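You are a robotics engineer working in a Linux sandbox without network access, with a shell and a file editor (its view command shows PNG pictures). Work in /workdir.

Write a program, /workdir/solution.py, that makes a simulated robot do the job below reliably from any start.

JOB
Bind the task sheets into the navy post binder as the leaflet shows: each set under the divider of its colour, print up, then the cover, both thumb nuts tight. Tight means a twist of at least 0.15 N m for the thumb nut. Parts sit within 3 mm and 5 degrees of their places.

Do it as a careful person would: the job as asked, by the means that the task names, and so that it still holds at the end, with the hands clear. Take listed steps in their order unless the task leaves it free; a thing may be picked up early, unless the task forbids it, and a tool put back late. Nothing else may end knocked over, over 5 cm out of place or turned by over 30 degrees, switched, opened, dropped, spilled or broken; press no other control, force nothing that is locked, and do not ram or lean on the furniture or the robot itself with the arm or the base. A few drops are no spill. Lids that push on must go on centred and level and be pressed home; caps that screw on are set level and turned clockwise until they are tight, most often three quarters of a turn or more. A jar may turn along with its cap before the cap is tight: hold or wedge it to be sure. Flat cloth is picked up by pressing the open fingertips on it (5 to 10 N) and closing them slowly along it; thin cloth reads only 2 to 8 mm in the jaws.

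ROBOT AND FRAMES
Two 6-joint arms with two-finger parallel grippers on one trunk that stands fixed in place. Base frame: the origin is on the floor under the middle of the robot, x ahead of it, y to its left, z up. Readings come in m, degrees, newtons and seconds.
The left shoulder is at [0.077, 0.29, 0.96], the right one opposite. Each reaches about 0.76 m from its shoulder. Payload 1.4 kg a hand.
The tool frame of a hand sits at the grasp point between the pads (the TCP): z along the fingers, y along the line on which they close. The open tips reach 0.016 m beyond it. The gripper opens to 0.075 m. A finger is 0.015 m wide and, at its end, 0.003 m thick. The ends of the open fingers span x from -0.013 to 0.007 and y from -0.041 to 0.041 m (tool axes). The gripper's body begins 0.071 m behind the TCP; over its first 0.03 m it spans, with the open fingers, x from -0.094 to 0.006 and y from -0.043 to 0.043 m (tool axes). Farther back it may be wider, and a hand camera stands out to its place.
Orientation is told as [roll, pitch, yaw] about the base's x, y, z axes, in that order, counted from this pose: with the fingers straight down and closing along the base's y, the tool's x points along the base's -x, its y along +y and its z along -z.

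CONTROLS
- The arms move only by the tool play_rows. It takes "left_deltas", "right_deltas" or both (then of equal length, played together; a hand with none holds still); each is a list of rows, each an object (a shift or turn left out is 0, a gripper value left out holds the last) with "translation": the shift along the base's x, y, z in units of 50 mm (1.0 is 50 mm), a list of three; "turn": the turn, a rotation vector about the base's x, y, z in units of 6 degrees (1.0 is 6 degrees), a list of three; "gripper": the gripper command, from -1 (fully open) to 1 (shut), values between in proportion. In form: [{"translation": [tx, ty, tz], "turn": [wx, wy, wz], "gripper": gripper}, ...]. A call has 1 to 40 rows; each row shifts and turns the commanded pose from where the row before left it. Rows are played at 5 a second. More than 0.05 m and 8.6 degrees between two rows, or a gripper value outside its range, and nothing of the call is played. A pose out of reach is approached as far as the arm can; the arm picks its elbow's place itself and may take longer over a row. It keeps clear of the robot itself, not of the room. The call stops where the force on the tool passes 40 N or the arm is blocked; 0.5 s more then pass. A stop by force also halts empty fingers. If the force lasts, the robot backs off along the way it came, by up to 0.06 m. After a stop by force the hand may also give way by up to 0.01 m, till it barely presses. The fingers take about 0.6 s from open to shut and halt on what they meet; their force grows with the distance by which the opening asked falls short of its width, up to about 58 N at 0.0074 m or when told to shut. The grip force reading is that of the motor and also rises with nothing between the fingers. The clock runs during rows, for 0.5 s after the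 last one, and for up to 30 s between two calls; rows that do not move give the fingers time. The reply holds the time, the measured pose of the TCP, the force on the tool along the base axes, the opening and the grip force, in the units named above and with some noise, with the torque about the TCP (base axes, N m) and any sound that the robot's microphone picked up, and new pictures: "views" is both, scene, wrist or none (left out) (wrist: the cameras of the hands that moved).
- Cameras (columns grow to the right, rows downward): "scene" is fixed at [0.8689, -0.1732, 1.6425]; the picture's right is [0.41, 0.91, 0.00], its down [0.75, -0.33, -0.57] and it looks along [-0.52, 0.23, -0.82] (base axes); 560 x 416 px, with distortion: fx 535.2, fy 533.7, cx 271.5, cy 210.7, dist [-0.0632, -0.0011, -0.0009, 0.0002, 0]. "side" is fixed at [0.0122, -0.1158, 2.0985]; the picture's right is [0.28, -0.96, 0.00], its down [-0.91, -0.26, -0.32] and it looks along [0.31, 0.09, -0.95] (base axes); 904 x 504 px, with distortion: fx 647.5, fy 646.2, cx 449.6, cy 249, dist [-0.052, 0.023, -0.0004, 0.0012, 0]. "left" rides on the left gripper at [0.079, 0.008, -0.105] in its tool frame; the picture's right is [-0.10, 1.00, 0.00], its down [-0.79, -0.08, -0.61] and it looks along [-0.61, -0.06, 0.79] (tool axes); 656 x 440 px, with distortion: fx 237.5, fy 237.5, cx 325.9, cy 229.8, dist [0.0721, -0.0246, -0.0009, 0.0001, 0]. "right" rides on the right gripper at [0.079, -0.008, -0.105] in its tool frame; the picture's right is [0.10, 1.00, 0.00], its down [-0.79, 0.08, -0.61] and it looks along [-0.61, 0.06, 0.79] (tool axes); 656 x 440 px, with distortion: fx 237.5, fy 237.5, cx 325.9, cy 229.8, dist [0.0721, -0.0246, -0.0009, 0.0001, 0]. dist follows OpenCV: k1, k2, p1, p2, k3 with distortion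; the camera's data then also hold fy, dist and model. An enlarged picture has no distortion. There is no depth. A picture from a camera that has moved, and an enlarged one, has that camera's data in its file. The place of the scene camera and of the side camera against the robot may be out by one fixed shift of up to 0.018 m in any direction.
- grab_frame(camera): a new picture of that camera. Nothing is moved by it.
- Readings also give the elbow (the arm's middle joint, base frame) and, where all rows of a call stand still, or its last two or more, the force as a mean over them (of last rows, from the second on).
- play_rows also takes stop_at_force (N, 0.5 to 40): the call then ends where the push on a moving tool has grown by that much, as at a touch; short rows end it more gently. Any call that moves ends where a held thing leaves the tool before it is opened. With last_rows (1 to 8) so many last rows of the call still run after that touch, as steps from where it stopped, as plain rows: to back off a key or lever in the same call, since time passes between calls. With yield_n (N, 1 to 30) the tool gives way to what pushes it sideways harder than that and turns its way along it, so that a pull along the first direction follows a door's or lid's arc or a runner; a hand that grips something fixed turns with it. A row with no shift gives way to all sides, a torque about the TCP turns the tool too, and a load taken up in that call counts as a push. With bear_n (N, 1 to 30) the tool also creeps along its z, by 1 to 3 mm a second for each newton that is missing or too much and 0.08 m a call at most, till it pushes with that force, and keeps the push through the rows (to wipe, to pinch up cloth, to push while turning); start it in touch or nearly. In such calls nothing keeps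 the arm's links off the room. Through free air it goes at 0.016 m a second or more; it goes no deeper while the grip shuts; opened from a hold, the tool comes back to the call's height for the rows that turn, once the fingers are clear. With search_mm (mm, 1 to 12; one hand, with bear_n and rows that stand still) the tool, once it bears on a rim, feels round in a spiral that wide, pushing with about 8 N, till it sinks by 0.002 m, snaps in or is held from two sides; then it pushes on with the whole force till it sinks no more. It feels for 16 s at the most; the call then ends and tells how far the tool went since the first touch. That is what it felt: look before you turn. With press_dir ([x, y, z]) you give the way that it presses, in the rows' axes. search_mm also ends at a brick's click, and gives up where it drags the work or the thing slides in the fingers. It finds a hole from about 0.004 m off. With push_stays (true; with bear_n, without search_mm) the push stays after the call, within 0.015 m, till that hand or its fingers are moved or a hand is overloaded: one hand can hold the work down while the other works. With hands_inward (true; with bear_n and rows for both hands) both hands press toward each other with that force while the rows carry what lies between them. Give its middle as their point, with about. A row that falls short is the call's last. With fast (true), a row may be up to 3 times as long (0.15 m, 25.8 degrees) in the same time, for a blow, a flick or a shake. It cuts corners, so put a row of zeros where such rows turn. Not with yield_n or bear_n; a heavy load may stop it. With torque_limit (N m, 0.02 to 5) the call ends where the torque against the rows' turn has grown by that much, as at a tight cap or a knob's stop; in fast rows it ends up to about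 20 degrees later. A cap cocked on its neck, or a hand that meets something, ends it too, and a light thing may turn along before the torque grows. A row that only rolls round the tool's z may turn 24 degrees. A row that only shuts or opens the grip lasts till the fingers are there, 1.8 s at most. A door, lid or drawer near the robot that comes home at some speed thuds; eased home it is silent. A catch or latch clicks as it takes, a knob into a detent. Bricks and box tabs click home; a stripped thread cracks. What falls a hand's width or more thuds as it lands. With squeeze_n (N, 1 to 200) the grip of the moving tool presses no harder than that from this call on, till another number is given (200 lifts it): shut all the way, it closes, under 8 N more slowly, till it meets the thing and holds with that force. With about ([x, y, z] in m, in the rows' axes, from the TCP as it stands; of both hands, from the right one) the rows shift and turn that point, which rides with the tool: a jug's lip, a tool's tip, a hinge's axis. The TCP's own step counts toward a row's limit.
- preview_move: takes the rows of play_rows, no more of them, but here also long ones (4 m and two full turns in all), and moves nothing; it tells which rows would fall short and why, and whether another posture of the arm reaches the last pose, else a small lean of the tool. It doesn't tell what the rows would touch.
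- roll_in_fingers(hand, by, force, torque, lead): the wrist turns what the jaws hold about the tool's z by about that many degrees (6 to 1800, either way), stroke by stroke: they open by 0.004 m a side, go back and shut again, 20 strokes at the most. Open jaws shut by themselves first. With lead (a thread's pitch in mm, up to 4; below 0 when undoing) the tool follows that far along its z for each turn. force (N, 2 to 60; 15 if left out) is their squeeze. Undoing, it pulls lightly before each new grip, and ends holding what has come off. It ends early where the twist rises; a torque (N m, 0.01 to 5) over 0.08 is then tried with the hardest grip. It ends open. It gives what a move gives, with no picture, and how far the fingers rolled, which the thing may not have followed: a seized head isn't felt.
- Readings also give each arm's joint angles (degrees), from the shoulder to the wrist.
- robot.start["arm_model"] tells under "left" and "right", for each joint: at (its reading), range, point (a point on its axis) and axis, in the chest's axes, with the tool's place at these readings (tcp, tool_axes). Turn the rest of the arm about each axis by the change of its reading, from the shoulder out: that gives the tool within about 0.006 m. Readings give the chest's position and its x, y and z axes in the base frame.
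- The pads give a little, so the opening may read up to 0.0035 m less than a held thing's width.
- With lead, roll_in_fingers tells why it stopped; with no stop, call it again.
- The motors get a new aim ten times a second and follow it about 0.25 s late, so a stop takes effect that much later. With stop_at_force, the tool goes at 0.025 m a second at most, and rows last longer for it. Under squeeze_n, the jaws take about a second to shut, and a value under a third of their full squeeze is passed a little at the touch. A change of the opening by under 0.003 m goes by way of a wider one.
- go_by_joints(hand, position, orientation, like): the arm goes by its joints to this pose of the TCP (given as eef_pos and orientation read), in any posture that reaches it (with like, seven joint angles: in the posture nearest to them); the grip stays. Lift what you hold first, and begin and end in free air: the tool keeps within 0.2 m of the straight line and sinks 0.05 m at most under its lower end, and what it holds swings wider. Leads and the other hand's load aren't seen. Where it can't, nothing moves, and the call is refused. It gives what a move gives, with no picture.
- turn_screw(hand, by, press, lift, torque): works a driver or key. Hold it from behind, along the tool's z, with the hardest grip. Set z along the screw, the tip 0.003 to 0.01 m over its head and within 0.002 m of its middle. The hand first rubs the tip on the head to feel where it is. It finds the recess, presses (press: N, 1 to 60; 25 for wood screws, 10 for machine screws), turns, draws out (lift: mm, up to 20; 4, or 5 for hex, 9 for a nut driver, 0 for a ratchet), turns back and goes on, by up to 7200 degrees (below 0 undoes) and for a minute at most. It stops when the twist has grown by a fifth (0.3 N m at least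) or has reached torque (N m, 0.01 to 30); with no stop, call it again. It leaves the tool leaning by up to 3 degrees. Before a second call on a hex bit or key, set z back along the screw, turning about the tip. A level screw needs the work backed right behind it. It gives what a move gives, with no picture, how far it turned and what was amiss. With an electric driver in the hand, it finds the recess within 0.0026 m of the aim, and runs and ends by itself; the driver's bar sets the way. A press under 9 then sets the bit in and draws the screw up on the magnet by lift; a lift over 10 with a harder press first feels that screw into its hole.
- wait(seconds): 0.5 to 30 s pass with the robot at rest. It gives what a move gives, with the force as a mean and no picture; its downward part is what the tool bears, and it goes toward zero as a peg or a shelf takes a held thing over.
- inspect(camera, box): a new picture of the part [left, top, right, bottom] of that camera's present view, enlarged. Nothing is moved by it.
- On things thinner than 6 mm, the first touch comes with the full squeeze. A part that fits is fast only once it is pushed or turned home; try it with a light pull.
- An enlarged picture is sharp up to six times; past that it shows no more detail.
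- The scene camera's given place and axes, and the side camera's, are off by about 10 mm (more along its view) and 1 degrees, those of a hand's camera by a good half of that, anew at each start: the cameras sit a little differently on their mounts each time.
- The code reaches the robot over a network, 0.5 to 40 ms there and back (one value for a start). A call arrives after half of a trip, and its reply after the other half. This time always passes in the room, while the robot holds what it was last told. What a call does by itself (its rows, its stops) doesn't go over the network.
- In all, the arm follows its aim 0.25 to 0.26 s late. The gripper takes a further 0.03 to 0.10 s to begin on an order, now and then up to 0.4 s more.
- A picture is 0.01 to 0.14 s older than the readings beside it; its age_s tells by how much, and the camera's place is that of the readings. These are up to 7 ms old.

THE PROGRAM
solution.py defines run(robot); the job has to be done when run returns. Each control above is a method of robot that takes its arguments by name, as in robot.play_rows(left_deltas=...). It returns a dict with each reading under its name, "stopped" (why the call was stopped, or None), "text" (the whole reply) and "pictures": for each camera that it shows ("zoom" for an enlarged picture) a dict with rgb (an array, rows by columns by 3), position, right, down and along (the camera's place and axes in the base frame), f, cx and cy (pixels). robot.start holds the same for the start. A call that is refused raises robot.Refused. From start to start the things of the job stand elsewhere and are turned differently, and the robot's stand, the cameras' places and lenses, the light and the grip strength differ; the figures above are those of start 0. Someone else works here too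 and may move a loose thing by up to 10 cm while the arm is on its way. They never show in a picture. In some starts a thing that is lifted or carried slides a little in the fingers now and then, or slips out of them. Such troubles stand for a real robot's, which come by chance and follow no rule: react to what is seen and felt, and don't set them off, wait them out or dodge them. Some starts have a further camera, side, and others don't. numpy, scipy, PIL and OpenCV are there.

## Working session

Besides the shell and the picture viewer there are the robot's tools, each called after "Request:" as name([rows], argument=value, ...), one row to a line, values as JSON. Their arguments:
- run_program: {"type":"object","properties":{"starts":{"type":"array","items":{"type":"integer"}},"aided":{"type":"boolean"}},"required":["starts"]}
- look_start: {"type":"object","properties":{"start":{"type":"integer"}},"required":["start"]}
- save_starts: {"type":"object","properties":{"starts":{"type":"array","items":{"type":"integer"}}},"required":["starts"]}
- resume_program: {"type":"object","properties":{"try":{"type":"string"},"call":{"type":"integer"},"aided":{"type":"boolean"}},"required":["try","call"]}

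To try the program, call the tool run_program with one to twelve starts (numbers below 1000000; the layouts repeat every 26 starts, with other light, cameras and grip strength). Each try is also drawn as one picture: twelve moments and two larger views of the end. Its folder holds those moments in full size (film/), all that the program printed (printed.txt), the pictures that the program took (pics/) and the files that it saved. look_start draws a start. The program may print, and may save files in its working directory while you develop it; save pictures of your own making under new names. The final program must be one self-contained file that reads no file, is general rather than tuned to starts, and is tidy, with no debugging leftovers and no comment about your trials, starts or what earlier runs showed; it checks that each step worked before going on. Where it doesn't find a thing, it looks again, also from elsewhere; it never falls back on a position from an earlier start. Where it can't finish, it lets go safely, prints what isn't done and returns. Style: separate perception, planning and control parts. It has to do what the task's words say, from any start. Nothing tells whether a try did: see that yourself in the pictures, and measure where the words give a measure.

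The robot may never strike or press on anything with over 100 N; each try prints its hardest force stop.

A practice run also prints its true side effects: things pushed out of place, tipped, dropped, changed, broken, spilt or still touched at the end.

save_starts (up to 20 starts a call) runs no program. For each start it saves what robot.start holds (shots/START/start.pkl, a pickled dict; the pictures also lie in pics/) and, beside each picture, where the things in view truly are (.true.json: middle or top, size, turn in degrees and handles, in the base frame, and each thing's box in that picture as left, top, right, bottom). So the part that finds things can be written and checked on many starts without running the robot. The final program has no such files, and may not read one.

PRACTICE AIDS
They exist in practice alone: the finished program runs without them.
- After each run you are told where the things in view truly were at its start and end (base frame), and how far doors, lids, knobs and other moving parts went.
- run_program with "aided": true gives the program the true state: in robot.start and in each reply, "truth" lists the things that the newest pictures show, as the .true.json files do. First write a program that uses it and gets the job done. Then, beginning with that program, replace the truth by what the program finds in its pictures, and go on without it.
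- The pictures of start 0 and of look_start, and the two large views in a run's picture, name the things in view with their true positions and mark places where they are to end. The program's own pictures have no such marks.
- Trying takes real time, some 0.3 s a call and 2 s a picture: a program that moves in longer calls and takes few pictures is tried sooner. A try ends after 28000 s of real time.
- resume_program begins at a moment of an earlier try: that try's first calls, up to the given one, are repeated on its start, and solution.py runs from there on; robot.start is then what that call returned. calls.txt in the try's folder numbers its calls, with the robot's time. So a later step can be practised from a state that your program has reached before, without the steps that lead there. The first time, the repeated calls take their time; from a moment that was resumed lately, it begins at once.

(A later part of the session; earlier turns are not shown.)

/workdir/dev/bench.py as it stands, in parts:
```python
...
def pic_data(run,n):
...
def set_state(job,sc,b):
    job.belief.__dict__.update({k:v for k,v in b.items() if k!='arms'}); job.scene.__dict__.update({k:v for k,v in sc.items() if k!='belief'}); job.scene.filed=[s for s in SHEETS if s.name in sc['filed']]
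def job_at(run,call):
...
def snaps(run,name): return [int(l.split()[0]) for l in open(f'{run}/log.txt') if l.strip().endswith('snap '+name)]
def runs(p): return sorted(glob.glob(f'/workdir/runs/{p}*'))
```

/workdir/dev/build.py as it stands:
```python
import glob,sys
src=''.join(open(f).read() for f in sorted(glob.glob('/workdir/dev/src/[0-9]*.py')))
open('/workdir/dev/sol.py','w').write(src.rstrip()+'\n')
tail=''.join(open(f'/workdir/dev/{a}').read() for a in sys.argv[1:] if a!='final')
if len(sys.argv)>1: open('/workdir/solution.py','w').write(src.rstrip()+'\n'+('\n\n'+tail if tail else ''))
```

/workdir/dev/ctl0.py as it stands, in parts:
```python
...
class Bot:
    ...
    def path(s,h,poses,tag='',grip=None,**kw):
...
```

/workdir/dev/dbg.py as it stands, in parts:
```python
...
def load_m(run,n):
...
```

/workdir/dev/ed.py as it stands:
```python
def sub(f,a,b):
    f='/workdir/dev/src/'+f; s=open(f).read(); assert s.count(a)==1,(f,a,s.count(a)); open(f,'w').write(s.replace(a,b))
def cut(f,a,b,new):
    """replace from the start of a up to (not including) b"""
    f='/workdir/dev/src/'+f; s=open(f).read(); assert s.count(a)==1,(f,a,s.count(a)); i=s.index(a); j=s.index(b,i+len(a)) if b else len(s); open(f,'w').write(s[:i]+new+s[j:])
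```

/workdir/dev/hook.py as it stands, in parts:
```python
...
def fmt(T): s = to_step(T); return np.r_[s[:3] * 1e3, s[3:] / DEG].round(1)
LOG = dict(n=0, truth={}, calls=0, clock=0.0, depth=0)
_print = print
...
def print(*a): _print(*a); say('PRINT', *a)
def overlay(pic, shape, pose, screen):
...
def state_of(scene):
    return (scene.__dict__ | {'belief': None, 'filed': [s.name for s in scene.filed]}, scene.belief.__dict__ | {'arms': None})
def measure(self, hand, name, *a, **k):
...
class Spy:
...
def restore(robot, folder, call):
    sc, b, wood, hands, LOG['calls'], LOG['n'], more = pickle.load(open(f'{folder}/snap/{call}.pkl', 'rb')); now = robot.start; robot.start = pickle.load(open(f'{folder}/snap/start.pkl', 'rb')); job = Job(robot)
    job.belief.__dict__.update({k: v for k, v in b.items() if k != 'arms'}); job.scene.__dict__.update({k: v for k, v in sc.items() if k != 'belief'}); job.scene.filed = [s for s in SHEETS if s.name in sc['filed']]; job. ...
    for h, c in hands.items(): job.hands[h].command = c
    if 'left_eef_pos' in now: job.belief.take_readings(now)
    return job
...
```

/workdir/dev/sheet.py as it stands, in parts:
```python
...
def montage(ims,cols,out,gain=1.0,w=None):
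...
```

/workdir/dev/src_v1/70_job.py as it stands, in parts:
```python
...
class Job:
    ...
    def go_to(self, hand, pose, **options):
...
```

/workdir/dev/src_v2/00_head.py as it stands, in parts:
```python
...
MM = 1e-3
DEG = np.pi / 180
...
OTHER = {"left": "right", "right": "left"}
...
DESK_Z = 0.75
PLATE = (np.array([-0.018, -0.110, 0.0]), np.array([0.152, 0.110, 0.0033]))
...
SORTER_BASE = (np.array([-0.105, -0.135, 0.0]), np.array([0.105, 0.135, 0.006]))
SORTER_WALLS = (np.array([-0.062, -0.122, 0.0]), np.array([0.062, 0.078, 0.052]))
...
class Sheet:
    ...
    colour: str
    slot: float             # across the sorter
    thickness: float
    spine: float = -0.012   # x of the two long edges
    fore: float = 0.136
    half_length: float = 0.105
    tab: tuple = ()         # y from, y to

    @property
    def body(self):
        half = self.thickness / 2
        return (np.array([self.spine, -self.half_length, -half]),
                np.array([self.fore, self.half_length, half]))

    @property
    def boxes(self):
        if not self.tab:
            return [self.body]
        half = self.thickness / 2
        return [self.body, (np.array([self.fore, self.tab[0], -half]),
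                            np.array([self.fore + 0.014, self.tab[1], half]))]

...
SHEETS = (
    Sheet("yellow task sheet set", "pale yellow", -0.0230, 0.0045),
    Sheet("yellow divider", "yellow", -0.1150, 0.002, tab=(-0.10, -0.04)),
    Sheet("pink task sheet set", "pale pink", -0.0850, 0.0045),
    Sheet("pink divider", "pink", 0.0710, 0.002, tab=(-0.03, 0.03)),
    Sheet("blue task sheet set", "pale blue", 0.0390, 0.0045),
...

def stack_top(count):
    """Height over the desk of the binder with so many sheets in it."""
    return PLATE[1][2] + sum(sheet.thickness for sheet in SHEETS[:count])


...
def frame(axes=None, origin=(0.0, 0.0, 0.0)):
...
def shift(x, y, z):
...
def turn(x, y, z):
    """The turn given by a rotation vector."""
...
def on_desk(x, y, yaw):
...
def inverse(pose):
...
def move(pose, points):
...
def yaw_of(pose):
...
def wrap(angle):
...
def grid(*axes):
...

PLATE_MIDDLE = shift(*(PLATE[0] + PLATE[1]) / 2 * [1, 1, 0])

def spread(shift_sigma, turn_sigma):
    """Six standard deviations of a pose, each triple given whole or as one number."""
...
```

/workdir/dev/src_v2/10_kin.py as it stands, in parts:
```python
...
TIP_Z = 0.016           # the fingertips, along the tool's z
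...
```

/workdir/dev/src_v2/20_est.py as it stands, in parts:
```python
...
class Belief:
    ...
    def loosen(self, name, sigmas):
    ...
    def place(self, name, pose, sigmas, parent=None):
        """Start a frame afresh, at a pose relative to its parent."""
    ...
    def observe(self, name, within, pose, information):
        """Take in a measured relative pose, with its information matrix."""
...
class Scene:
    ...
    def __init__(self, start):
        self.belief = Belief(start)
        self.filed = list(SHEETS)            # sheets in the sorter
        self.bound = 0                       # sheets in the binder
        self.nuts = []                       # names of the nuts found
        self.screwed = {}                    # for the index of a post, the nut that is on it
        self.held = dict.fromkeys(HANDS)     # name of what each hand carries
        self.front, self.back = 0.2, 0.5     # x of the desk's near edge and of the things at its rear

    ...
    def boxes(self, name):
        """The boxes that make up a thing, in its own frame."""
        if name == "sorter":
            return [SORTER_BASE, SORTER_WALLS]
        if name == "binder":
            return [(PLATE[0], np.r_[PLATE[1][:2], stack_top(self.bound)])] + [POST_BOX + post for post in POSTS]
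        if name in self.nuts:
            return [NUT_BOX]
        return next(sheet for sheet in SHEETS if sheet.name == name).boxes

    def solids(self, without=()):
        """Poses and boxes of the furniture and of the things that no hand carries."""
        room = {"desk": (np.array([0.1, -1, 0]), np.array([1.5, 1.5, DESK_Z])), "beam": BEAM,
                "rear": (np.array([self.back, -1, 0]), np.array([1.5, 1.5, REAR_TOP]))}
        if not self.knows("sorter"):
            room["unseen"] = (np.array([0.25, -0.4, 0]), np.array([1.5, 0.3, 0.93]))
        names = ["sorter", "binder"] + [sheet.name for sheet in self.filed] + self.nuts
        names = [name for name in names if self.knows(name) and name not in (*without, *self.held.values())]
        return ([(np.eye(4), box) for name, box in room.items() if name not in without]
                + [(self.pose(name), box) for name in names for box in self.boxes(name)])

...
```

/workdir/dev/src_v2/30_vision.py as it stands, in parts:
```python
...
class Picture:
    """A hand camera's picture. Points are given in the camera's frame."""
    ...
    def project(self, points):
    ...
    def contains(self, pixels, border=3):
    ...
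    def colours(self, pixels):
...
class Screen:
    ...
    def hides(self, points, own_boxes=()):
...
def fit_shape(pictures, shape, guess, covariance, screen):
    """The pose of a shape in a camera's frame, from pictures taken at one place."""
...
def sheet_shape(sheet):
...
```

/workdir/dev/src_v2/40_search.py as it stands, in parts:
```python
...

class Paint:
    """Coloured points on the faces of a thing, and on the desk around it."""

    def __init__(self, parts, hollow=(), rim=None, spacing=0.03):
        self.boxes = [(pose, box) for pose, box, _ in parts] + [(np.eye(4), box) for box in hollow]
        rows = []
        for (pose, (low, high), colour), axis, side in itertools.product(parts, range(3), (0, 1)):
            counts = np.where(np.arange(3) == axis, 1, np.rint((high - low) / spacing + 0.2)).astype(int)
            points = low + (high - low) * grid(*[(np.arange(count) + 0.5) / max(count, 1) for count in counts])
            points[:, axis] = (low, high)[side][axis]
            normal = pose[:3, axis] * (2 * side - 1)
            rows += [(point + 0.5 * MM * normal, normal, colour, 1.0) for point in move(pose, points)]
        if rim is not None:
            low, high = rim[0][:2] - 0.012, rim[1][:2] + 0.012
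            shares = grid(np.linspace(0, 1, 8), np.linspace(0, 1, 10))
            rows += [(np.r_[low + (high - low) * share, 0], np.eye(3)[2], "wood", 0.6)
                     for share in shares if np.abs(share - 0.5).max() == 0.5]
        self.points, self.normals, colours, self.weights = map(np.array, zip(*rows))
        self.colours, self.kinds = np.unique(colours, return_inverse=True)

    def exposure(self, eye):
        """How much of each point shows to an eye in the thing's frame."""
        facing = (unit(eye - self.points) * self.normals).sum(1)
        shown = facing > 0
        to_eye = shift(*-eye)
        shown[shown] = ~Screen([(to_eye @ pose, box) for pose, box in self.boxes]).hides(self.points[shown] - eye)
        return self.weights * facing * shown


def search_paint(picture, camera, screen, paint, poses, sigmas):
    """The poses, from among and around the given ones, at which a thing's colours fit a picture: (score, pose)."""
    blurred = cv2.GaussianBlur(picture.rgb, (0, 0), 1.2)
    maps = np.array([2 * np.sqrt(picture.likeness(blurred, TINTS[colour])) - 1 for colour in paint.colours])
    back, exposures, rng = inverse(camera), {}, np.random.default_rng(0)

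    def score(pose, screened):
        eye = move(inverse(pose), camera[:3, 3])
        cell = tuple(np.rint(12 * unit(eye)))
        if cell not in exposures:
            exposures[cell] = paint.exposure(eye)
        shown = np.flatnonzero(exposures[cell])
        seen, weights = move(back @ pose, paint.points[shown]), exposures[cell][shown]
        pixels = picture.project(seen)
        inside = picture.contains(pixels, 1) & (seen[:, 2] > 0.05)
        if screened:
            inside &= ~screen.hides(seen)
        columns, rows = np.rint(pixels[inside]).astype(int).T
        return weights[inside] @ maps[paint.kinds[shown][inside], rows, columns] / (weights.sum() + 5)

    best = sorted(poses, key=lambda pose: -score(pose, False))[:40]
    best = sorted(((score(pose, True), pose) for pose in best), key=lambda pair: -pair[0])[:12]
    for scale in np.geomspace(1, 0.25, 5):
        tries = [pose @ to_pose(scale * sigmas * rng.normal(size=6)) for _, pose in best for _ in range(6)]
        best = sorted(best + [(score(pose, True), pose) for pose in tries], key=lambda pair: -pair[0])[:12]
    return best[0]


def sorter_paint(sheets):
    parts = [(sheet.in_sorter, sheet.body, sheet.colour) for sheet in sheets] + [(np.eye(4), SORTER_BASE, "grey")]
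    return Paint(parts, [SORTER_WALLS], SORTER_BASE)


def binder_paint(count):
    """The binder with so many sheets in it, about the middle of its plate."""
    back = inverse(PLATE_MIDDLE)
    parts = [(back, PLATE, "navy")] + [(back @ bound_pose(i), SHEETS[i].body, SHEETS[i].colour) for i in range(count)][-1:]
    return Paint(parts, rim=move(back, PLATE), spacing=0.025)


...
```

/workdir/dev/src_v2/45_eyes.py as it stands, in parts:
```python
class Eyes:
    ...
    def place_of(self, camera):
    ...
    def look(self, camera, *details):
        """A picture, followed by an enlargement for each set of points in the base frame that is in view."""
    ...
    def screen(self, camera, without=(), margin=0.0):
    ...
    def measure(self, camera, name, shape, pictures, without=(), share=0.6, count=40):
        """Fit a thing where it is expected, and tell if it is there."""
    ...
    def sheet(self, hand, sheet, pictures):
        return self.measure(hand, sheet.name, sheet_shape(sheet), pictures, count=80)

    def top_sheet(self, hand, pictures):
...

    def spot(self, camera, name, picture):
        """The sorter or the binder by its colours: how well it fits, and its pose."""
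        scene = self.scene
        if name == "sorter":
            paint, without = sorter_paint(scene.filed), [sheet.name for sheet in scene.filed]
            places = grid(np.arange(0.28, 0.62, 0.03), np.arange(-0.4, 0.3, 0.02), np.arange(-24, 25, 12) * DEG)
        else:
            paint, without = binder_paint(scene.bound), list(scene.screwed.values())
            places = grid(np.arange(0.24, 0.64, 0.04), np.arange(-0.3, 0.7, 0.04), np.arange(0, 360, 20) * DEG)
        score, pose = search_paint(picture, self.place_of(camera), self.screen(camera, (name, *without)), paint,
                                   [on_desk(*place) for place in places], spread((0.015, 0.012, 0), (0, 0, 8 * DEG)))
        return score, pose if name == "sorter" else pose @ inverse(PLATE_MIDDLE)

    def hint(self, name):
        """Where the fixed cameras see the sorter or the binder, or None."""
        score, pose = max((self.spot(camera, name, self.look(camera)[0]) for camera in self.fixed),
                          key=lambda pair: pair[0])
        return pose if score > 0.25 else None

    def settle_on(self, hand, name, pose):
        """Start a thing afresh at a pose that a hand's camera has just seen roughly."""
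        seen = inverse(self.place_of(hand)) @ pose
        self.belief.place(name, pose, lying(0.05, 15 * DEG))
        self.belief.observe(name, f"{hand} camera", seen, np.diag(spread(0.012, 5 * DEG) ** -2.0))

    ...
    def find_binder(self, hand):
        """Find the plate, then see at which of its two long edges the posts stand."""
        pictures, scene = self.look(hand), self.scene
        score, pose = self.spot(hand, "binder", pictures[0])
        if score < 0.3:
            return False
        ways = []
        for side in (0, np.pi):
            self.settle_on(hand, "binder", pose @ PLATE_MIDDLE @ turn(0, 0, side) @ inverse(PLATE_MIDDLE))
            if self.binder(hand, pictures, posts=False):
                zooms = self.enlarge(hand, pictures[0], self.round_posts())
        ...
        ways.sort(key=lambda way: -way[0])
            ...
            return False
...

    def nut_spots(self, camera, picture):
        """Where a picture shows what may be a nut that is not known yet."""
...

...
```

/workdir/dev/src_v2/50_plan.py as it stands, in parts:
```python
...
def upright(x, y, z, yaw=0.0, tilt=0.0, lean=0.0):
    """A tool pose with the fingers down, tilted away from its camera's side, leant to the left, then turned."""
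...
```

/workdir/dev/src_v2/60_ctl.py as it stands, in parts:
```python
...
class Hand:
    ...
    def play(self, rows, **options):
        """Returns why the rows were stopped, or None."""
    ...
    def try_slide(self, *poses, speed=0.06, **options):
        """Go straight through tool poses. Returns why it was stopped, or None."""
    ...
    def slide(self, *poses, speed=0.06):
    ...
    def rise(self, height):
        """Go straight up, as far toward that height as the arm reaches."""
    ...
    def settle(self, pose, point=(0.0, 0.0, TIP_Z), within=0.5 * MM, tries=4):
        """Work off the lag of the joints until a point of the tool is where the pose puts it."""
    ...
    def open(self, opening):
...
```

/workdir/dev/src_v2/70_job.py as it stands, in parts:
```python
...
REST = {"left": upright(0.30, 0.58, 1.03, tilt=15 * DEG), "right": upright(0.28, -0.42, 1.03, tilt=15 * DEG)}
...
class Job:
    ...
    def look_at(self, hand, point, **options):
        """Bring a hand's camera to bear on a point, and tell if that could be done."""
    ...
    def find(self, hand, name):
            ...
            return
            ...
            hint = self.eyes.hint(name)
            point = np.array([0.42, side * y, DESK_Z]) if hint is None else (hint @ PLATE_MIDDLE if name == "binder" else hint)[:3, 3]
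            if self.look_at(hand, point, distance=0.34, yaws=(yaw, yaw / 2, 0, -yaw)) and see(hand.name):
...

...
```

View /workdir/out/a.jpg

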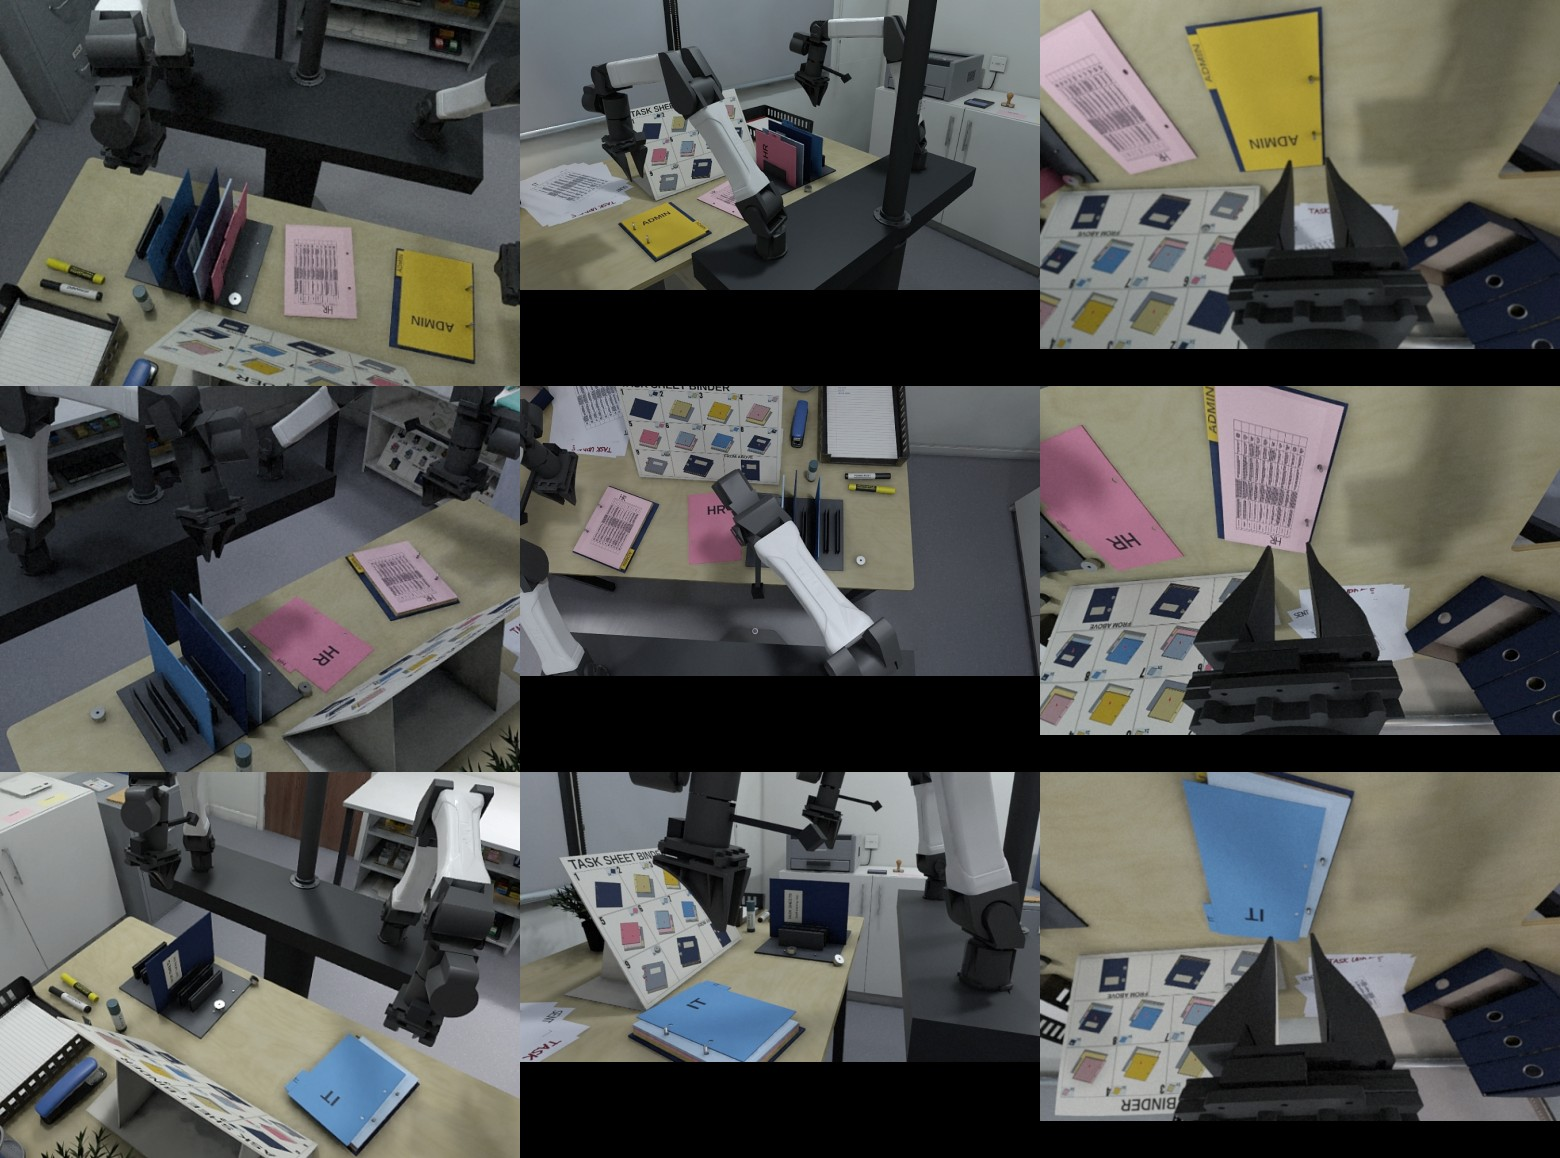

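```bash
cd /workdir; export OMP_NUM_THREADS=1 OPENBLAS_NUM_THREADS=1; cat > dev/t.py <<'E'
import sys; sys.path.insert(0,'/workdir/dev')
from ed import *
sub('00_head.py','''    @property
    def boxes(self):''','''    @property
    def middle(self):
        return shift((self.spine + self.fore) / 2, 0, 0)

    @property
    def boxes(self):''')
cut('40_search.py','class Paint:','    def exposure','''class Paint:
    """Coloured points on the faces of a thing, and in rings round its outline.

    Parts are (pose, box, colour). Rings are (box, margin, colour, weight); a weight below zero
    says that the colour is not to be there.
    """

    def __init__(self, parts, rings, hollow=(), spacing=0.03):
        self.boxes = [(pose, box) for pose, box, _ in parts] + [(np.eye(4), box) for box in hollow]
        rows = []
        for (pose, (low, high), colour), axis, side in itertools.product(parts, range(3), (0, 1)):
            counts = np.where(np.arange(3) == axis, 1, np.rint((high - low) / spacing + 0.2)).astype(int)
            points = low + (high - low) * grid(*[(np.arange(count) + 0.5) / max(count, 1) for count in counts])
            points[:, axis] = (low, high)[side][axis]
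            normal = pose[:3, axis] * (2 * side - 1)
            rows += [(point + 0.5 * MM * normal, normal, colour, 1.0) for point in move(pose, points)]
        for (box, margin, colour, weight), side in itertools.product(rings, (0, 1)):
            normal = np.array([0.0, 0.0, 2 * side - 1])
            rows += [(np.r_[point, box[side][2]] + 0.5 * MM * normal, normal, colour, weight)
                     for point in outline(box, margin)]
        self.points, self.normals, colours, self.weights = map(np.array, zip(*rows))
        self.colours, self.kinds = np.unique(colours, return_inverse=True)

''')
sub('00_head.py','''PLATE_MIDDLE =''','''def outline(box, margin=0.0, counts=(8, 10)):
    """Points (x, y) round a box as seen from above."""
    low, high = box[0][:2] - margin, box[1][:2] + margin
    shares = grid(*(np.linspace(0, 1, count) for count in counts))
    return low + (high - low) * shares[np.abs(shares - 0.5).max(1) == 0.5]


PLATE_MIDDLE =''')
sub('40_search.py','def search_paint(picture, camera, screen, paint, poses, sigmas):\n    """The poses, from among and around the given ones, at which a thing\'s colours fit a picture: (score, pose)."""',
 'def search_paint(picture, camera, screen, paint, poses, sigmas, rounds=5):\n    """The pose, from among and around the given ones, at which a thing\'s colours fit a picture best: (score, pose)."""')
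sub('40_search.py','/ (weights.sum() + 5)','/ (np.abs(weights).sum() + 5)')
sub('40_search.py','np.geomspace(1, 0.25, 5)','0.7 ** np.linspace(0, 2 + 0.4 * rounds, rounds)')
sub('40_search.py','return Paint(parts, [SORTER_WALLS], SORTER_BASE)','return Paint(parts, [(SORTER_BASE, 0.012, "wood", 0.6)], [SORTER_WALLS])')
sub('40_search.py','''    return Paint(parts, rim=move(back, PLATE), spacing=0.025)
''','''    return Paint(parts, [(move(back, PLATE), 0.012, "wood", 0.6)], spacing=0.025)


def sheet_paint(sheet):
    """A sheet about its middle."""
    box = move(inverse(sheet.middle), sheet.body)
    rings = [(box, side * margin, sheet.colour, -side) for side in (-1, 1) for margin in (0.003, 0.01)]
    return Paint([(np.eye(4), box, sheet.colour)], rings, spacing=0.05)


def print_share(picture, sheet, pose, screen):
    """The part of a sheet's face that shows sharp marks. The pose is in the camera's frame."""
    xs, ys = np.arange(0.012, sheet.fore - 0.006, MM), np.arange(-0.098, 0.098, MM)
    seen = move(pose, grid(xs, ys, [0.0]))
    pixels = picture.project(seen)
    shown = (picture.contains(pixels) & ~screen.hides(seen)).reshape(len(xs), len(ys))
    shown = cv2.erode(shown.astype(np.uint8), np.ones((15, 15), np.uint8)) > 0
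    light = np.log(picture.colours(pixels).mean(1) + 12).reshape(shown.shape)
    marks = np.abs(cv2.GaussianBlur(light, (0, 0), 1) - cv2.GaussianBlur(light, (0, 0), 3)) > 0.1
    return (marks & shown).sum() / (shown.sum() + 1)
''')
E
python3 dev/t.py; python3 dev/build.py; cat > dev/t.py <<'E'
from bench import *
import time
# in-hand search: true pose from the logged state after the measure is not stored, so re-fit from the snapshot's neighbours
def inhand(pic,camera,screen,sheet,guess,tool):
    pad=inverse(guess)@tool; pad=shift(*pad[:3,3]+0.008*pad[:3,2])
    poses=[guess@pad@shift(x,y,0)@turn(0,0,a)@inverse(pad)@sheet.middle for x,y,a in grid(np.arange(-0.03,0.011,0.01),np.arange(-0.05,0.051,0.0125),np.arange(-32,33,8)*DEG)]
    s,p=search_paint(pic,camera,screen,sheet_paint(sheet),poses,spread((0.005,0.005,0.002),(0.5*DEG,0.5*DEG,3*DEG)),rounds=8)
    return s,p@inverse(sheet.middle)
ims=[]
for r,n,k in (('020_start113',67,5),('020_start119',23,0),('020_start119',38,0)):
    run=runs(r)[0]; d=load_m(r,n); job=job_at(run,snaps(run,'bind_sheet')[0]); set_state(job,*pickle.loads(d['state'])); sc=job.scene; sheet=SHEETS[k]
    cam=job.eyes.place_of('left'); t=time.time()
    s,p=inhand(d['P'][0],cam,d['S'],sheet,sc.pose(sheet.name),sc.pose('right'))
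    f=fit_shape(d['P'][:1],sheet_shape(sheet),inverse(cam)@p,np.diag(spread(0.004,2*DEG)**2),d['S'])
    print(r,n,round(s,2),fmt(inverse(sc.pose(sheet.name))@p),fmt(inverse(p)@cam@f.pose),round(f.share,2),round(print_share(d['P'][0],sheet,f.pose,d['S']),4),round(time.time()-t,1))
    ims.append(overlay(d['P'][0],sheet_shape(sheet),f.pose,d['S']))
for r,call,k in (('019_start100',114,2),('020_start123',153,3),('020_start113',286,5)):
    run=runs(r)[0]; n=max(int(f.split('/')[-1][:-4]) for f in glob.glob(run+'/m/*.pkl')); d=load_m(r,n); job=job_at(run,snaps(run,'bind_sheet')[0]); set_state(job,*pickle.loads(d['state'])); sc=job.scene; sheet=SHEETS[k]; sc.filed.remove(sheet)
    for c in (call-2,call-1,call):
        camn,data=pic_data(run,c); pic=Picture(data,job.eyes.wood[camn]); cam=job.eyes.place_of(camn); screen=job.eyes.screen(camn,['binder']); t=time.time()
        poses=[on_desk(x,y,a)@shift(0,0,0.005) for x,y,a in grid(np.arange(sc.front+0.05,sc.back-0.04,0.03),np.arange(-0.5,0.7,0.03),np.arange(0,180,20)*DEG)]
        s,p=search_paint(pic,cam,screen,sheet_paint(sheet),poses,spread((0.012,0.012,0.008),(4*DEG,4*DEG,6*DEG)),rounds=12)
        print(r,camn,round(s,2),fmt(p),round(time.time()-t,1))
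    res=[]
    for sym in (turn(0,0,0),turn(0,0,np.pi),turn(np.pi,0,0),turn(0,np.pi,0)):
        f=fit_shape([pic],sheet_shape(sheet),inverse(cam)@p@sym@inverse(sheet.middle),np.diag(spread(0.005,2.5*DEG)**2),screen); res.append(f)
        print('   ',round(f.share,2),round(f.strength,2),f.count,fmt(cam@f.pose@sheet.middle),round(print_share(pic,sheet,f.pose,screen),4))
    ims.append(overlay(pic,sheet_shape(sheet),max(res,key=lambda f:f.strength).pose,screen))
montage(ims,3,'/workdir/out/a.jpg',1,520)
E
python3 dev/t.py
```

```text
020_start113 67 0.56 [-25.62 -33.52  -6.2   -1.65   0.35  15.57] [-0.18 -2.93 -8.96  1.26 -5.28  1.37] 0.98 0.0286 0.9
020_start119 23 0.43 [-10.26 -20.5    3.62   0.34  -0.62  11.34] [-2.47 -9.47 -9.32  0.62 -0.3   0.07] 0.95 0.2008 1.0
020_start119 38 0.42 [ -9.47 -22.02   3.67  -1.04  -0.35  11.42] [ -2.96  -7.86 -10.24   1.98  -0.68   0.01] 0.98 0.2051 1.1
019_start100 scene 0.6 [430.07 141.46 751.83  -0.34  -0.83 100.63] 1.3
019_start100 side 0.29 [438.66 151.38 749.19   1.53   1.45 101.33] 1.3
019_start100 left 0.56 [413.22 130.3  749.81  -1.15   1.02 101.21] 1.3
    0.82 0.81 388 [412.5  129.41 750.93  -0.38   0.19 101.62] 0.0392
    0.99 0.99 388 [412.51 128.99 750.9    0.09  -0.2  -78.48] 0.042
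    0.69 0.69 387 [ 413.2   126.32  750.44 -113.32 -138.76   -1.33] 0.0397
    0.99 0.99 388 [ 412.52  129.07  750.95 -139.37  113.84   -0.28] 0.0418
020_start123 scene 0.69 [496.1   73.74 769.91  -1.1   -2.    96.98] 1.2
020_start123 side 0.43 [481.7   61.61 750.41   1.5    3.01  97.17] 1.2
020_start123 left 0.59 [473.82  96.8  748.59  -0.09  -0.94  99.58] 1.2
    0.59 0.57 436 [475.14  92.32 748.03   0.65  -0.66  99.06] 0.0614
    0.92 0.91 433 [475.17  93.29 748.6   -0.06   0.63 -80.94] 0.0623
    0.58 0.57 436 [ 475.14   92.35  748.09 -116.45 -136.46   -0.86] 0.0617
    0.92 0.91 433 [ 475.17   93.29  748.59  136.89 -116.8    -0.9 ] 0.062
020_start113 scene 0.63 [451.13 346.77 764.08   0.65  -2.77  75.59] 1.1
020_start113 side 0.6 [438.54 351.41 762.93  -3.01   1.16  75.77] 1.2
020_start113 left 0.64 [450.69 361.26 769.38   1.8   -0.54  77.12] 1.2
    0.73 0.71 463 [449.92 361.82 771.23   0.29  -0.02  76.78] 0.0264
    0.91 0.9 463 [ 449.95  361.81  771.21   -0.01    0.3  -103.22] 0.0258
    0.75 0.73 463 [ 449.95  361.82  771.14 -140.9  -111.67    0.02] 0.0265
    0.85 0.83 463 [ 449.95  361.79  771.15 -111.75  141.08    0.4 ] 0.026
```

View /workdir/out/a.jpg

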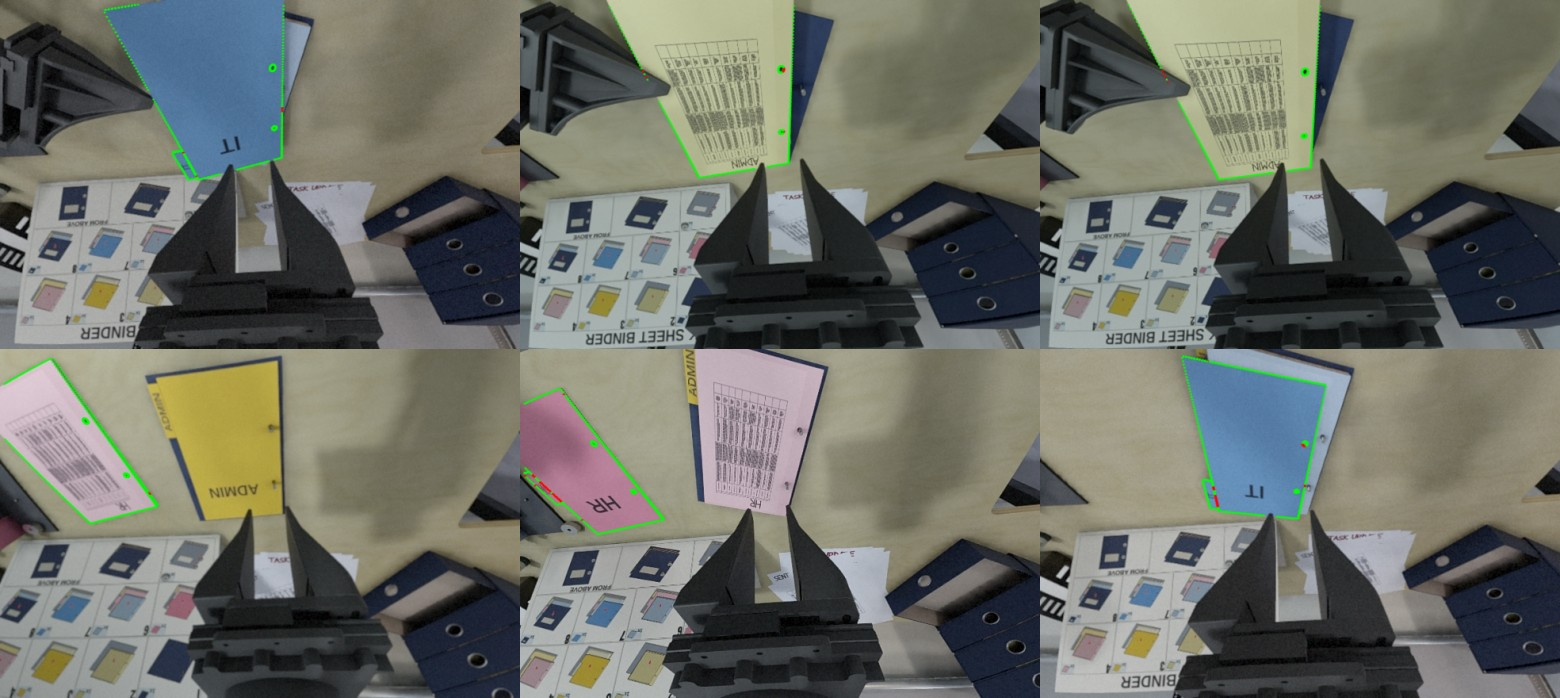

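```bash
cd /workdir; export OMP_NUM_THREADS=1 OPENBLAS_NUM_THREADS=1; cat > dev/t.py <<'E'
import sys; sys.path.insert(0,'/workdir/dev')
from ed import *
sub('00_head.py','''def stack_top(count):''','''SHEET_NAMED = {sheet.name: sheet for sheet in SHEETS}


def stack_top(count):''')
sub('20_est.py','''        return next(sheet for sheet in SHEETS if sheet.name == name).boxes''','''        return SHEET_NAMED[name].boxes''')
sub('20_est.py','''        self.bound = 0 ''','''        self.fallen = []                     # sheets that have been seen lying elsewhere
        self.bound = 0 ''')
sub('20_est.py','[sheet.name for sheet in self.filed] + self.nuts','[sheet.name for sheet in self.filed + self.fallen] + self.nuts')
sub('45_eyes.py','''        return self.measure(hand, sheet.name, sheet_shape(sheet), pictures, count=80)
''','''        share = 0.6 if sheet in self.scene.filed else 0.75
        return self.measure(hand, sheet.name, sheet_shape(sheet), pictures, share=share, count=80)

    def carried_sheet(self, hand, sheet, pictures, slide):
        """Measure the sheet in the other hand, which may have slid by about so much, or by far more."""
        scene, holder = self.scene, OTHER[hand]
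        self.belief.loosen(sheet.name, spread((slide, slide, 0.7 * MM), (0.5 * DEG, 0.5 * DEG, slide / 0.08)))
        if self.sheet(hand, sheet, pictures):
            return True
        pose = scene.pose(sheet.name)
        pad = shift(*move(scene.pose(holder, sheet.name), [0, 0, TIP_Z / 2]))
        slides = grid(*[np.arange(-0.048, 0.05, 0.012)] * 2, np.arange(-40, 41, 8) * DEG)
        middles = [pose @ pad @ shift(x, y, 0) @ turn(0, 0, yaw) @ inverse(pad) @ sheet.middle for x, y, yaw in slides]
        _, middle = search_paint(pictures[0], self.place_of(hand), self.screen(hand, [sheet.name]), sheet_paint(sheet),
                                 middles, spread((5 * MM, 5 * MM, 2 * MM), (0.5 * DEG, 0.5 * DEG, 3 * DEG)), rounds=8)
        self.belief.place(sheet.name, inverse(scene.pose(holder)) @ middle @ inverse(sheet.middle),
                          spread(5 * MM, 2.5 * DEG), holder)
        if self.sheet(hand, sheet, pictures):
            return True
        self.belief.place(sheet.name, inverse(scene.pose(holder)) @ pose, spread(5 * MM, 2.5 * DEG), holder)
        return False
''')
cut('45_eyes.py','    def spot(self','    def settle_on','''    def spot(self, camera, name, picture):
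        """The sorter, the binder or a fallen sheet by its colours: how well it fits, and the pose of its middle."""
        scene, sigmas, rounds = self.scene, spread((0.015, 0.012, 0), (0, 0, 8 * DEG)), 5
        if name == "sorter":
            paint, without = sorter_paint(scene.filed), [sheet.name for sheet in scene.filed]
            places = grid(np.arange(0.28, 0.62, 0.03), np.arange(-0.4, 0.3, 0.02), np.arange(-24, 25, 12) * DEG)
        elif name == "binder":
            paint, without = binder_paint(scene.bound), list(scene.screwed.values())
            places = grid(np.arange(0.24, 0.64, 0.04), np.arange(-0.3, 0.7, 0.04), np.arange(0, 360, 20) * DEG)
        else:
            paint, without = sheet_paint(SHEET_NAMED[name]), ["binder", "sorter"]
            places = grid(np.arange(scene.front + 0.03, scene.back - 0.04, 0.03), np.arange(-0.5, 0.7, 0.03),
                          np.arange(0, 180, 20) * DEG)
            sigmas, rounds = spread(0.012, (7 * DEG, 7 * DEG, 6 * DEG)), 20
        return search_paint(picture, self.place_of(camera), self.screen(camera, (name, *without)), paint,
                            [on_desk(*place) for place in places], sigmas, rounds)

    def hint(self, name):
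        """Where the fixed cameras see the middle of the sorter, the binder or a fallen sheet, or None."""
        score, pose = max((self.spot(camera, name, self.look(camera)[0]) for camera in self.fixed),
                          key=lambda pair: pair[0])
        return pose[:3, 3] if score > 0.25 else None

''')
sub('45_eyes.py','''pose @ PLATE_MIDDLE @ turn(0, 0, side) @ inverse(PLATE_MIDDLE))''','''pose @ turn(0, 0, side) @ inverse(PLATE_MIDDLE))''')
sub('45_eyes.py','''    def nut_spots(self''','''    def find_fallen(self, hand, sheet):
        """Find a fallen sheet, then see at which edge its holes are and whether its print shows."""
        pictures, camera = self.look(hand), self.place_of(hand)
        score, middle = self.spot(hand, sheet.name, pictures[0])
        if score < 0.25:
            return False
        screen = self.screen(hand, [sheet.name, "binder", "sorter"])
        if print_share(pictures[0], sheet, inverse(camera) @ middle @ inverse(sheet.middle), screen) < 0.004:
            middle = middle @ turn(np.pi, 0, 0)
        fits = [fit_shape(pictures, sheet_shape(sheet), inverse(camera) @ middle @ turn(0, 0, side) @ inverse(sheet.middle),
                          np.diag(spread(6 * MM, 3 * DEG) ** 2), screen) for side in (0, np.pi)]
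        worse, fit = sorted(fits, key=lambda fit: fit.strength)
        if fit.share < 0.75 or fit.count < 200 or fit.strength < worse.strength + 0.05:
            return False
        self.belief.place(sheet.name, camera @ fit.pose, spread(0.03, 10 * DEG))
        self.belief.observe(sheet.name, f"{hand} camera", fit.pose, fit.information)
        self.scene.fallen = [sheet]
        return True

    def nut_spots(self''')
sub('70_job.py','''(hint @ PLATE_MIDDLE if name == "binder" else hint)[:3, 3]''','hint')
E
python3 dev/t.py; cat > dev/t_exp.py <<'E'

def truth(job,name,tag):
    LOG['truth'].pop(name,None); job.eyes.robot.grab_frame(camera='scene'); t=LOG['truth'].get(name,[{}])[-1]
    r=LOG['reply']; _print(tag,{k:t.get(k) for k in ('centre','yaw','tilt')},'open',r['left_opening'],'F',r['left_ft_force'],'grip',r['left_grip_force'],'tip',(move(job.left.pose,[0,0,TIP_Z])*1e3).round(1))
def run(robot):
    job=restore(Spy(robot),'/workdir/runs/019_start100',108); sc=job.scene; eyes=job.eyes; L=job.left; sheet=SHEETS[2]
    job.right.open(0.03); job.right.rise(0.03); job.right.go_to(REST['right'])
    job.look_at(L,eyes.hint(sheet.name),distance=0.3); _print('found',eyes.find_fallen('left',sheet),fmt(sc.pose(sheet.name))); truth(job,sheet.name,'start')
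    def flat(): S=sc.pose(sheet.name); return on_desk(*S[:2,3],yaw_of(S))
    # corner pinch
    c=0.018/np.sqrt(2); spot=move(flat(),[sheet.spine+c,-0.105+c,0]); yaw=yaw_of(flat())+np.pi/4
    pose=upright(*spot,wrap(2*yaw)/2)@shift(0,0,-TIP_Z)
    L.open(0.062); L.go_to(shift(0,0,0.05)@pose); _print(eyes.sheet('left',sheet,eyes.look('left')),fmt(sc.pose(sheet.name)))
    spot=move(flat(),[sheet.spine+c,-0.105+c,sc.pose(sheet.name)[2,3]-DESK_Z-sheet.thickness/2]); pose=upright(*spot,wrap(2*yaw)/2)@shift(0,0,-TIP_Z)
    L.slide(shift(0,0,0.008)@pose); L.settle(shift(0,0,0.008)@pose); L.slide(shift(0,0,-0.003)@pose,speed=0.02); truth(job,sheet.name,'down')
    L.play([{'gripper':1.0}],squeeze_n=10); truth(job,sheet.name,'pinched'); eyes.look('left')
    _print(L.try_slide(shift(0,0,0.04)@pose,speed=0.03)); truth(job,sheet.name,'lifted'); eyes.look('left')
    _print(L.try_slide(shift(0,0,0.08)@pose,speed=0.03)); truth(job,sheet.name,'lifted')
    L.try_slide(shift(0,0,0.004)@pose); L.open(0.062); L.rise(0.05)
    job.look_at(L,(sc.pose(sheet.name)@sheet.middle)[:3,3],distance=0.3); _print('found',eyes.find_fallen('left',sheet),fmt(sc.pose(sheet.name))); truth(job,sheet.name,'after')
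    # drag from above
    pose=upright(*move(sc.pose(sheet.name)@sheet.middle,[0,0,sheet.thickness/2]),0)@shift(0,0,-TIP_Z)
    L.go_to(shift(0,0,0.04)@pose); L.slide(shift(0,0,0.006)@pose); L.slide(shift(0,0,-0.005)@pose,speed=0.02); truth(job,sheet.name,'pressed')
    L.slide(shift(0,0.035,0)@L.pose,speed=0.03); truth(job,sheet.name,'dragged')
    L.slide(L.pose@turn(0,0,20*DEG),speed=0.03); truth(job,sheet.name,'turned')
    L.rise(0.05)
E
python3 dev/build.py hook.py t_exp.py; ls runs/019_start100/snap
```

```text
100.pkl
108.pkl
24.pkl
72.pkl
start.pkl
```

Request:
resume_program(try="019_start100", call=108, aided=true)

```text
start 100: the program crashed; ended at 176 s after 11 calls; force stops 0; side effects: none; picture: runs/021_start100/film.png
truly, at the start (base frame, m): navy post binder middle [0.407, 0.129, 0.767], turned -96.0 degrees; yellow task sheet set middle [0.441, -0.149, 0.83], turned -76.0 degrees; yellow divider middle [0.438, -0.241, 0.837], turned 89.0 degrees; pink task sheet set middle [0.439, -0.211, 0.83], turned -76.0 degrees; pink divider middle [0.443, -0.055, 0.837], turned 89.0 degrees; blue task sheet set middle [0.442, -0.087, 0.83], turned -76.0 degrees; blue divider middle [0.44, -0.179, 0.837], turned 89.0 degrees; navy binder cover middle [0.442, -0.118, 0.841], turned -77.0 degrees; thumb nut middle [0.305, -0.078, 0.757], turned -54.0 degrees; thumb nut middle [0.531, -0.022, 0.763], turned -85.0 degrees; desk sorter middle [0.441, -0.126, 0.776], turned -91.0 degrees; binder leaflet middle [0.667, 0.119, 0.883], turned -91.0 degrees; highlighter cap middle [0.559, -0.411, 0.759], turned 178.0 degrees; highlighter middle [0.562, -0.363, 0.759], turned 177.0 degrees; glue stick cap middle [0.59, -0.19, 0.831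], turned -90.0 degrees; marker pen cap middle [0.604, -0.401, 0.759], turned 2.0 degrees
truly, at the end (base frame, m): navy post binder middle [0.427, 0.377, 0.767], turned -88.0 degrees; yellow task sheet set middle [0.426, 0.381, 0.756], turned -88.0 degrees; yellow divider middle [0.426, 0.374, 0.759], turned -88.0 degrees; pink task sheet set middle [0.415, 0.132, 0.752], turned -78.0 degrees; pink divider middle [0.443, -0.055, 0.837], turned 89.0 degrees; blue task sheet set middle [0.442, -0.087, 0.83], turned -26.0 degrees; blue divider middle [0.44, -0.179, 0.837], turned 89.0 degrees; navy binder cover middle [0.442, -0.118, 0.841], turned -17.0 degrees; thumb nut middle [0.305, -0.078, 0.757], turned -54.0 degrees; thumb nut middle [0.531, -0.022, 0.763], turned -85.0 degrees; desk sorter middle [0.441, -0.126, 0.776], turned -91.0 degrees; binder leaflet middle [0.667, 0.119, 0.883], turned -91.0 degrees; highlighter cap middle [0.559, -0.411, 0.759], turned 178.0 degrees; highlighter middle [0.562, -0.363, 0.759], turned 177.0 degrees; marker pen cap middle [0.604, -0.401, 0.759], turned 2.0 degrees; marker pen middle [0.602, -0.353, 0.759], turned 3.0 degrees
found True [401.4 189.8 751.   -0.5  -0.5 -78.4]
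start {'centre': [0.415, 0.132, 0.752], 'yaw': -78.0, 'tilt': 0} open 0.0262 F [-0.4, 0.8, -1.7] grip 0.0 tip [401.  153.9 895.1]
Traceback (most recent call last):
  File "solution.py", line 2378, in run
    L.open(0.062); L.go_to(shift(0,0,0.05)@pose); _print(eyes.sheet('left',sheet,eyes.look('left')),fmt(sc.pose(sheet.name)))
                                                         ~~~~~~~~~~^^^^^^^^^^^^^^^^^^^^^^^^^^^^^^^^
  File "solution.py", line 1132, in sheet
    return self.measure(hand, sheet.name, sheet_shape(sheet), pictures, share=share, count=80)
           ~~~~~~~~~~~~^^^^^^^^^^^^^^^^^^^^^^^^^^^^^^^^^^^^^^^^^^^^^^^^^^^^^^^^^^^^^^^^^^^^^^^
  File "solution.py", line 2297, in measure
    LOG.pop('first', None); before = self.scene.pose(name, hand + ' camera'); state = pickle.dumps(state_of(self.scene))
                                                                                      ~~~~~~~~~~~~^^^^^^^^^^^^^^^^^^^^^^
_pickle.PicklingError: Can't pickle <class '<run_path>.Sheet'>: import of module '<run_path>' failed
```

```bash
cd /workdir; export OMP_NUM_THREADS=1 OPENBLAS_NUM_THREADS=1; python3 - <<'E'
p='/workdir/dev/hook.py'; s=open(p).read()
s=s.replace("'filed': [s.name for s in scene.filed]}","'filed': [s.name for s in scene.filed], 'fallen': [s.name for s in scene.fallen]}")
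s=s.replace("job.scene.filed = [s for s in SHEETS if s.name in sc['filed']];","job.scene.filed = [s for s in SHEETS if s.name in sc['filed']]; job.scene.fallen = [s for s in SHEETS if s.name in sc.get('fallen', ())];")
open(p,'w').write(s)
p='/workdir/dev/bench.py'; s=open(p).read()
s=s.replace("job.scene.filed=[s for s in SHEETS if s.name in sc['filed']]","job.scene.filed=[s for s in SHEETS if s.name in sc['filed']]; job.scene.fallen=[s for s in SHEETS if s.name in sc.get('fallen',())]")
open(p,'w').write(s)
E
python3 dev/build.py hook.py t_exp.py
```

```text
(no output)
```

Request:
resume_program(try="019_start100", call=108, aided=true)

```text
start 100: the program crashed; ended at 169 s after 3 calls; force stops 0; side effects: none; picture: runs/022_start100/film.png
truly, at the start (base frame, m): navy post binder middle [0.407, 0.129, 0.767], turned -96.0 degrees; yellow task sheet set middle [0.441, -0.149, 0.83], turned -76.0 degrees; yellow divider middle [0.438, -0.241, 0.837], turned 89.0 degrees; pink task sheet set middle [0.439, -0.211, 0.83], turned -76.0 degrees; pink divider middle [0.443, -0.055, 0.837], turned 89.0 degrees; blue task sheet set middle [0.442, -0.087, 0.83], turned -76.0 degrees; blue divider middle [0.44, -0.179, 0.837], turned 89.0 degrees; navy binder cover middle [0.442, -0.118, 0.841], turned -77.0 degrees; thumb nut middle [0.305, -0.078, 0.757], turned -54.0 degrees; thumb nut middle [0.531, -0.022, 0.763], turned -85.0 degrees; desk sorter middle [0.441, -0.126, 0.776], turned -91.0 degrees; binder leaflet middle [0.667, 0.119, 0.883], turned -91.0 degrees; highlighter cap middle [0.559, -0.411, 0.759], turned 178.0 degrees; highlighter middle [0.562, -0.363, 0.759], turned 177.0 degrees; glue stick cap middle [0.59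, -0.19, 0.831], turned -90.0 degrees; marker pen cap middle [0.604, -0.401, 0.759], turned 2.0 degrees
truly, at the end (base frame, m): navy post binder middle [0.427, 0.377, 0.767], turned -88.0 degrees; yellow task sheet set middle [0.426, 0.381, 0.756], turned -88.0 degrees; yellow divider middle [0.426, 0.374, 0.759], turned -88.0 degrees; pink task sheet set middle [0.417, 0.313, 0.763], turned -86.0 degrees; pink divider middle [0.443, -0.055, 0.837], turned 89.0 degrees; blue task sheet set middle [0.442, -0.087, 0.83], turned -26.0 degrees; blue divider middle [0.44, -0.179, 0.837], turned 89.0 degrees; navy binder cover middle [0.442, -0.118, 0.841], turned -17.0 degrees; thumb nut middle [0.305, -0.078, 0.757], turned -54.0 degrees; thumb nut middle [0.531, -0.022, 0.763], turned -85.0 degrees; binder leaflet middle [0.667, 0.119, 0.883], turned -91.0 degrees; number 7 TASK UPDATE-labelled sheet middle [0.792, 0.484, 0.752], its own corners [[0.647, 0.593, 0.751], [0.641, 0.383, 0.751], [0.938, 0.375, 0.751], [0.944, 0.585, 0.752]], 100% lying open; number 2 ADMIN-labelled sheet middle [0.792, 0.502, 0.75], its own corners [[0.653, 0.62, 0.75], [0.635, 0.411, 0.75], [0.931, 0.385, 0.75], [0.949, 0.594, 0.75]], 100% lying open
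Traceback (most recent call last):
  File "solution.py", line 2372, in run
    job.right.open(0.03); job.right.rise(0.03); job.right.go_to(REST['right'])
                                                ~~~~~~~~~~~~~~~^^^^^^^^^^^^^^^
  File "solution.py", line 1697, in go_to
    self.travel(joints)
    ~~~~~~~~~~~^^^^^^^^
  File "solution.py", line 1691, in travel
    raise Trouble(f"the {self.name} arm did not get through: {stopped or 'it fell short'}")
<run_path>.Trouble: the right arm did not get through: it fell short
```

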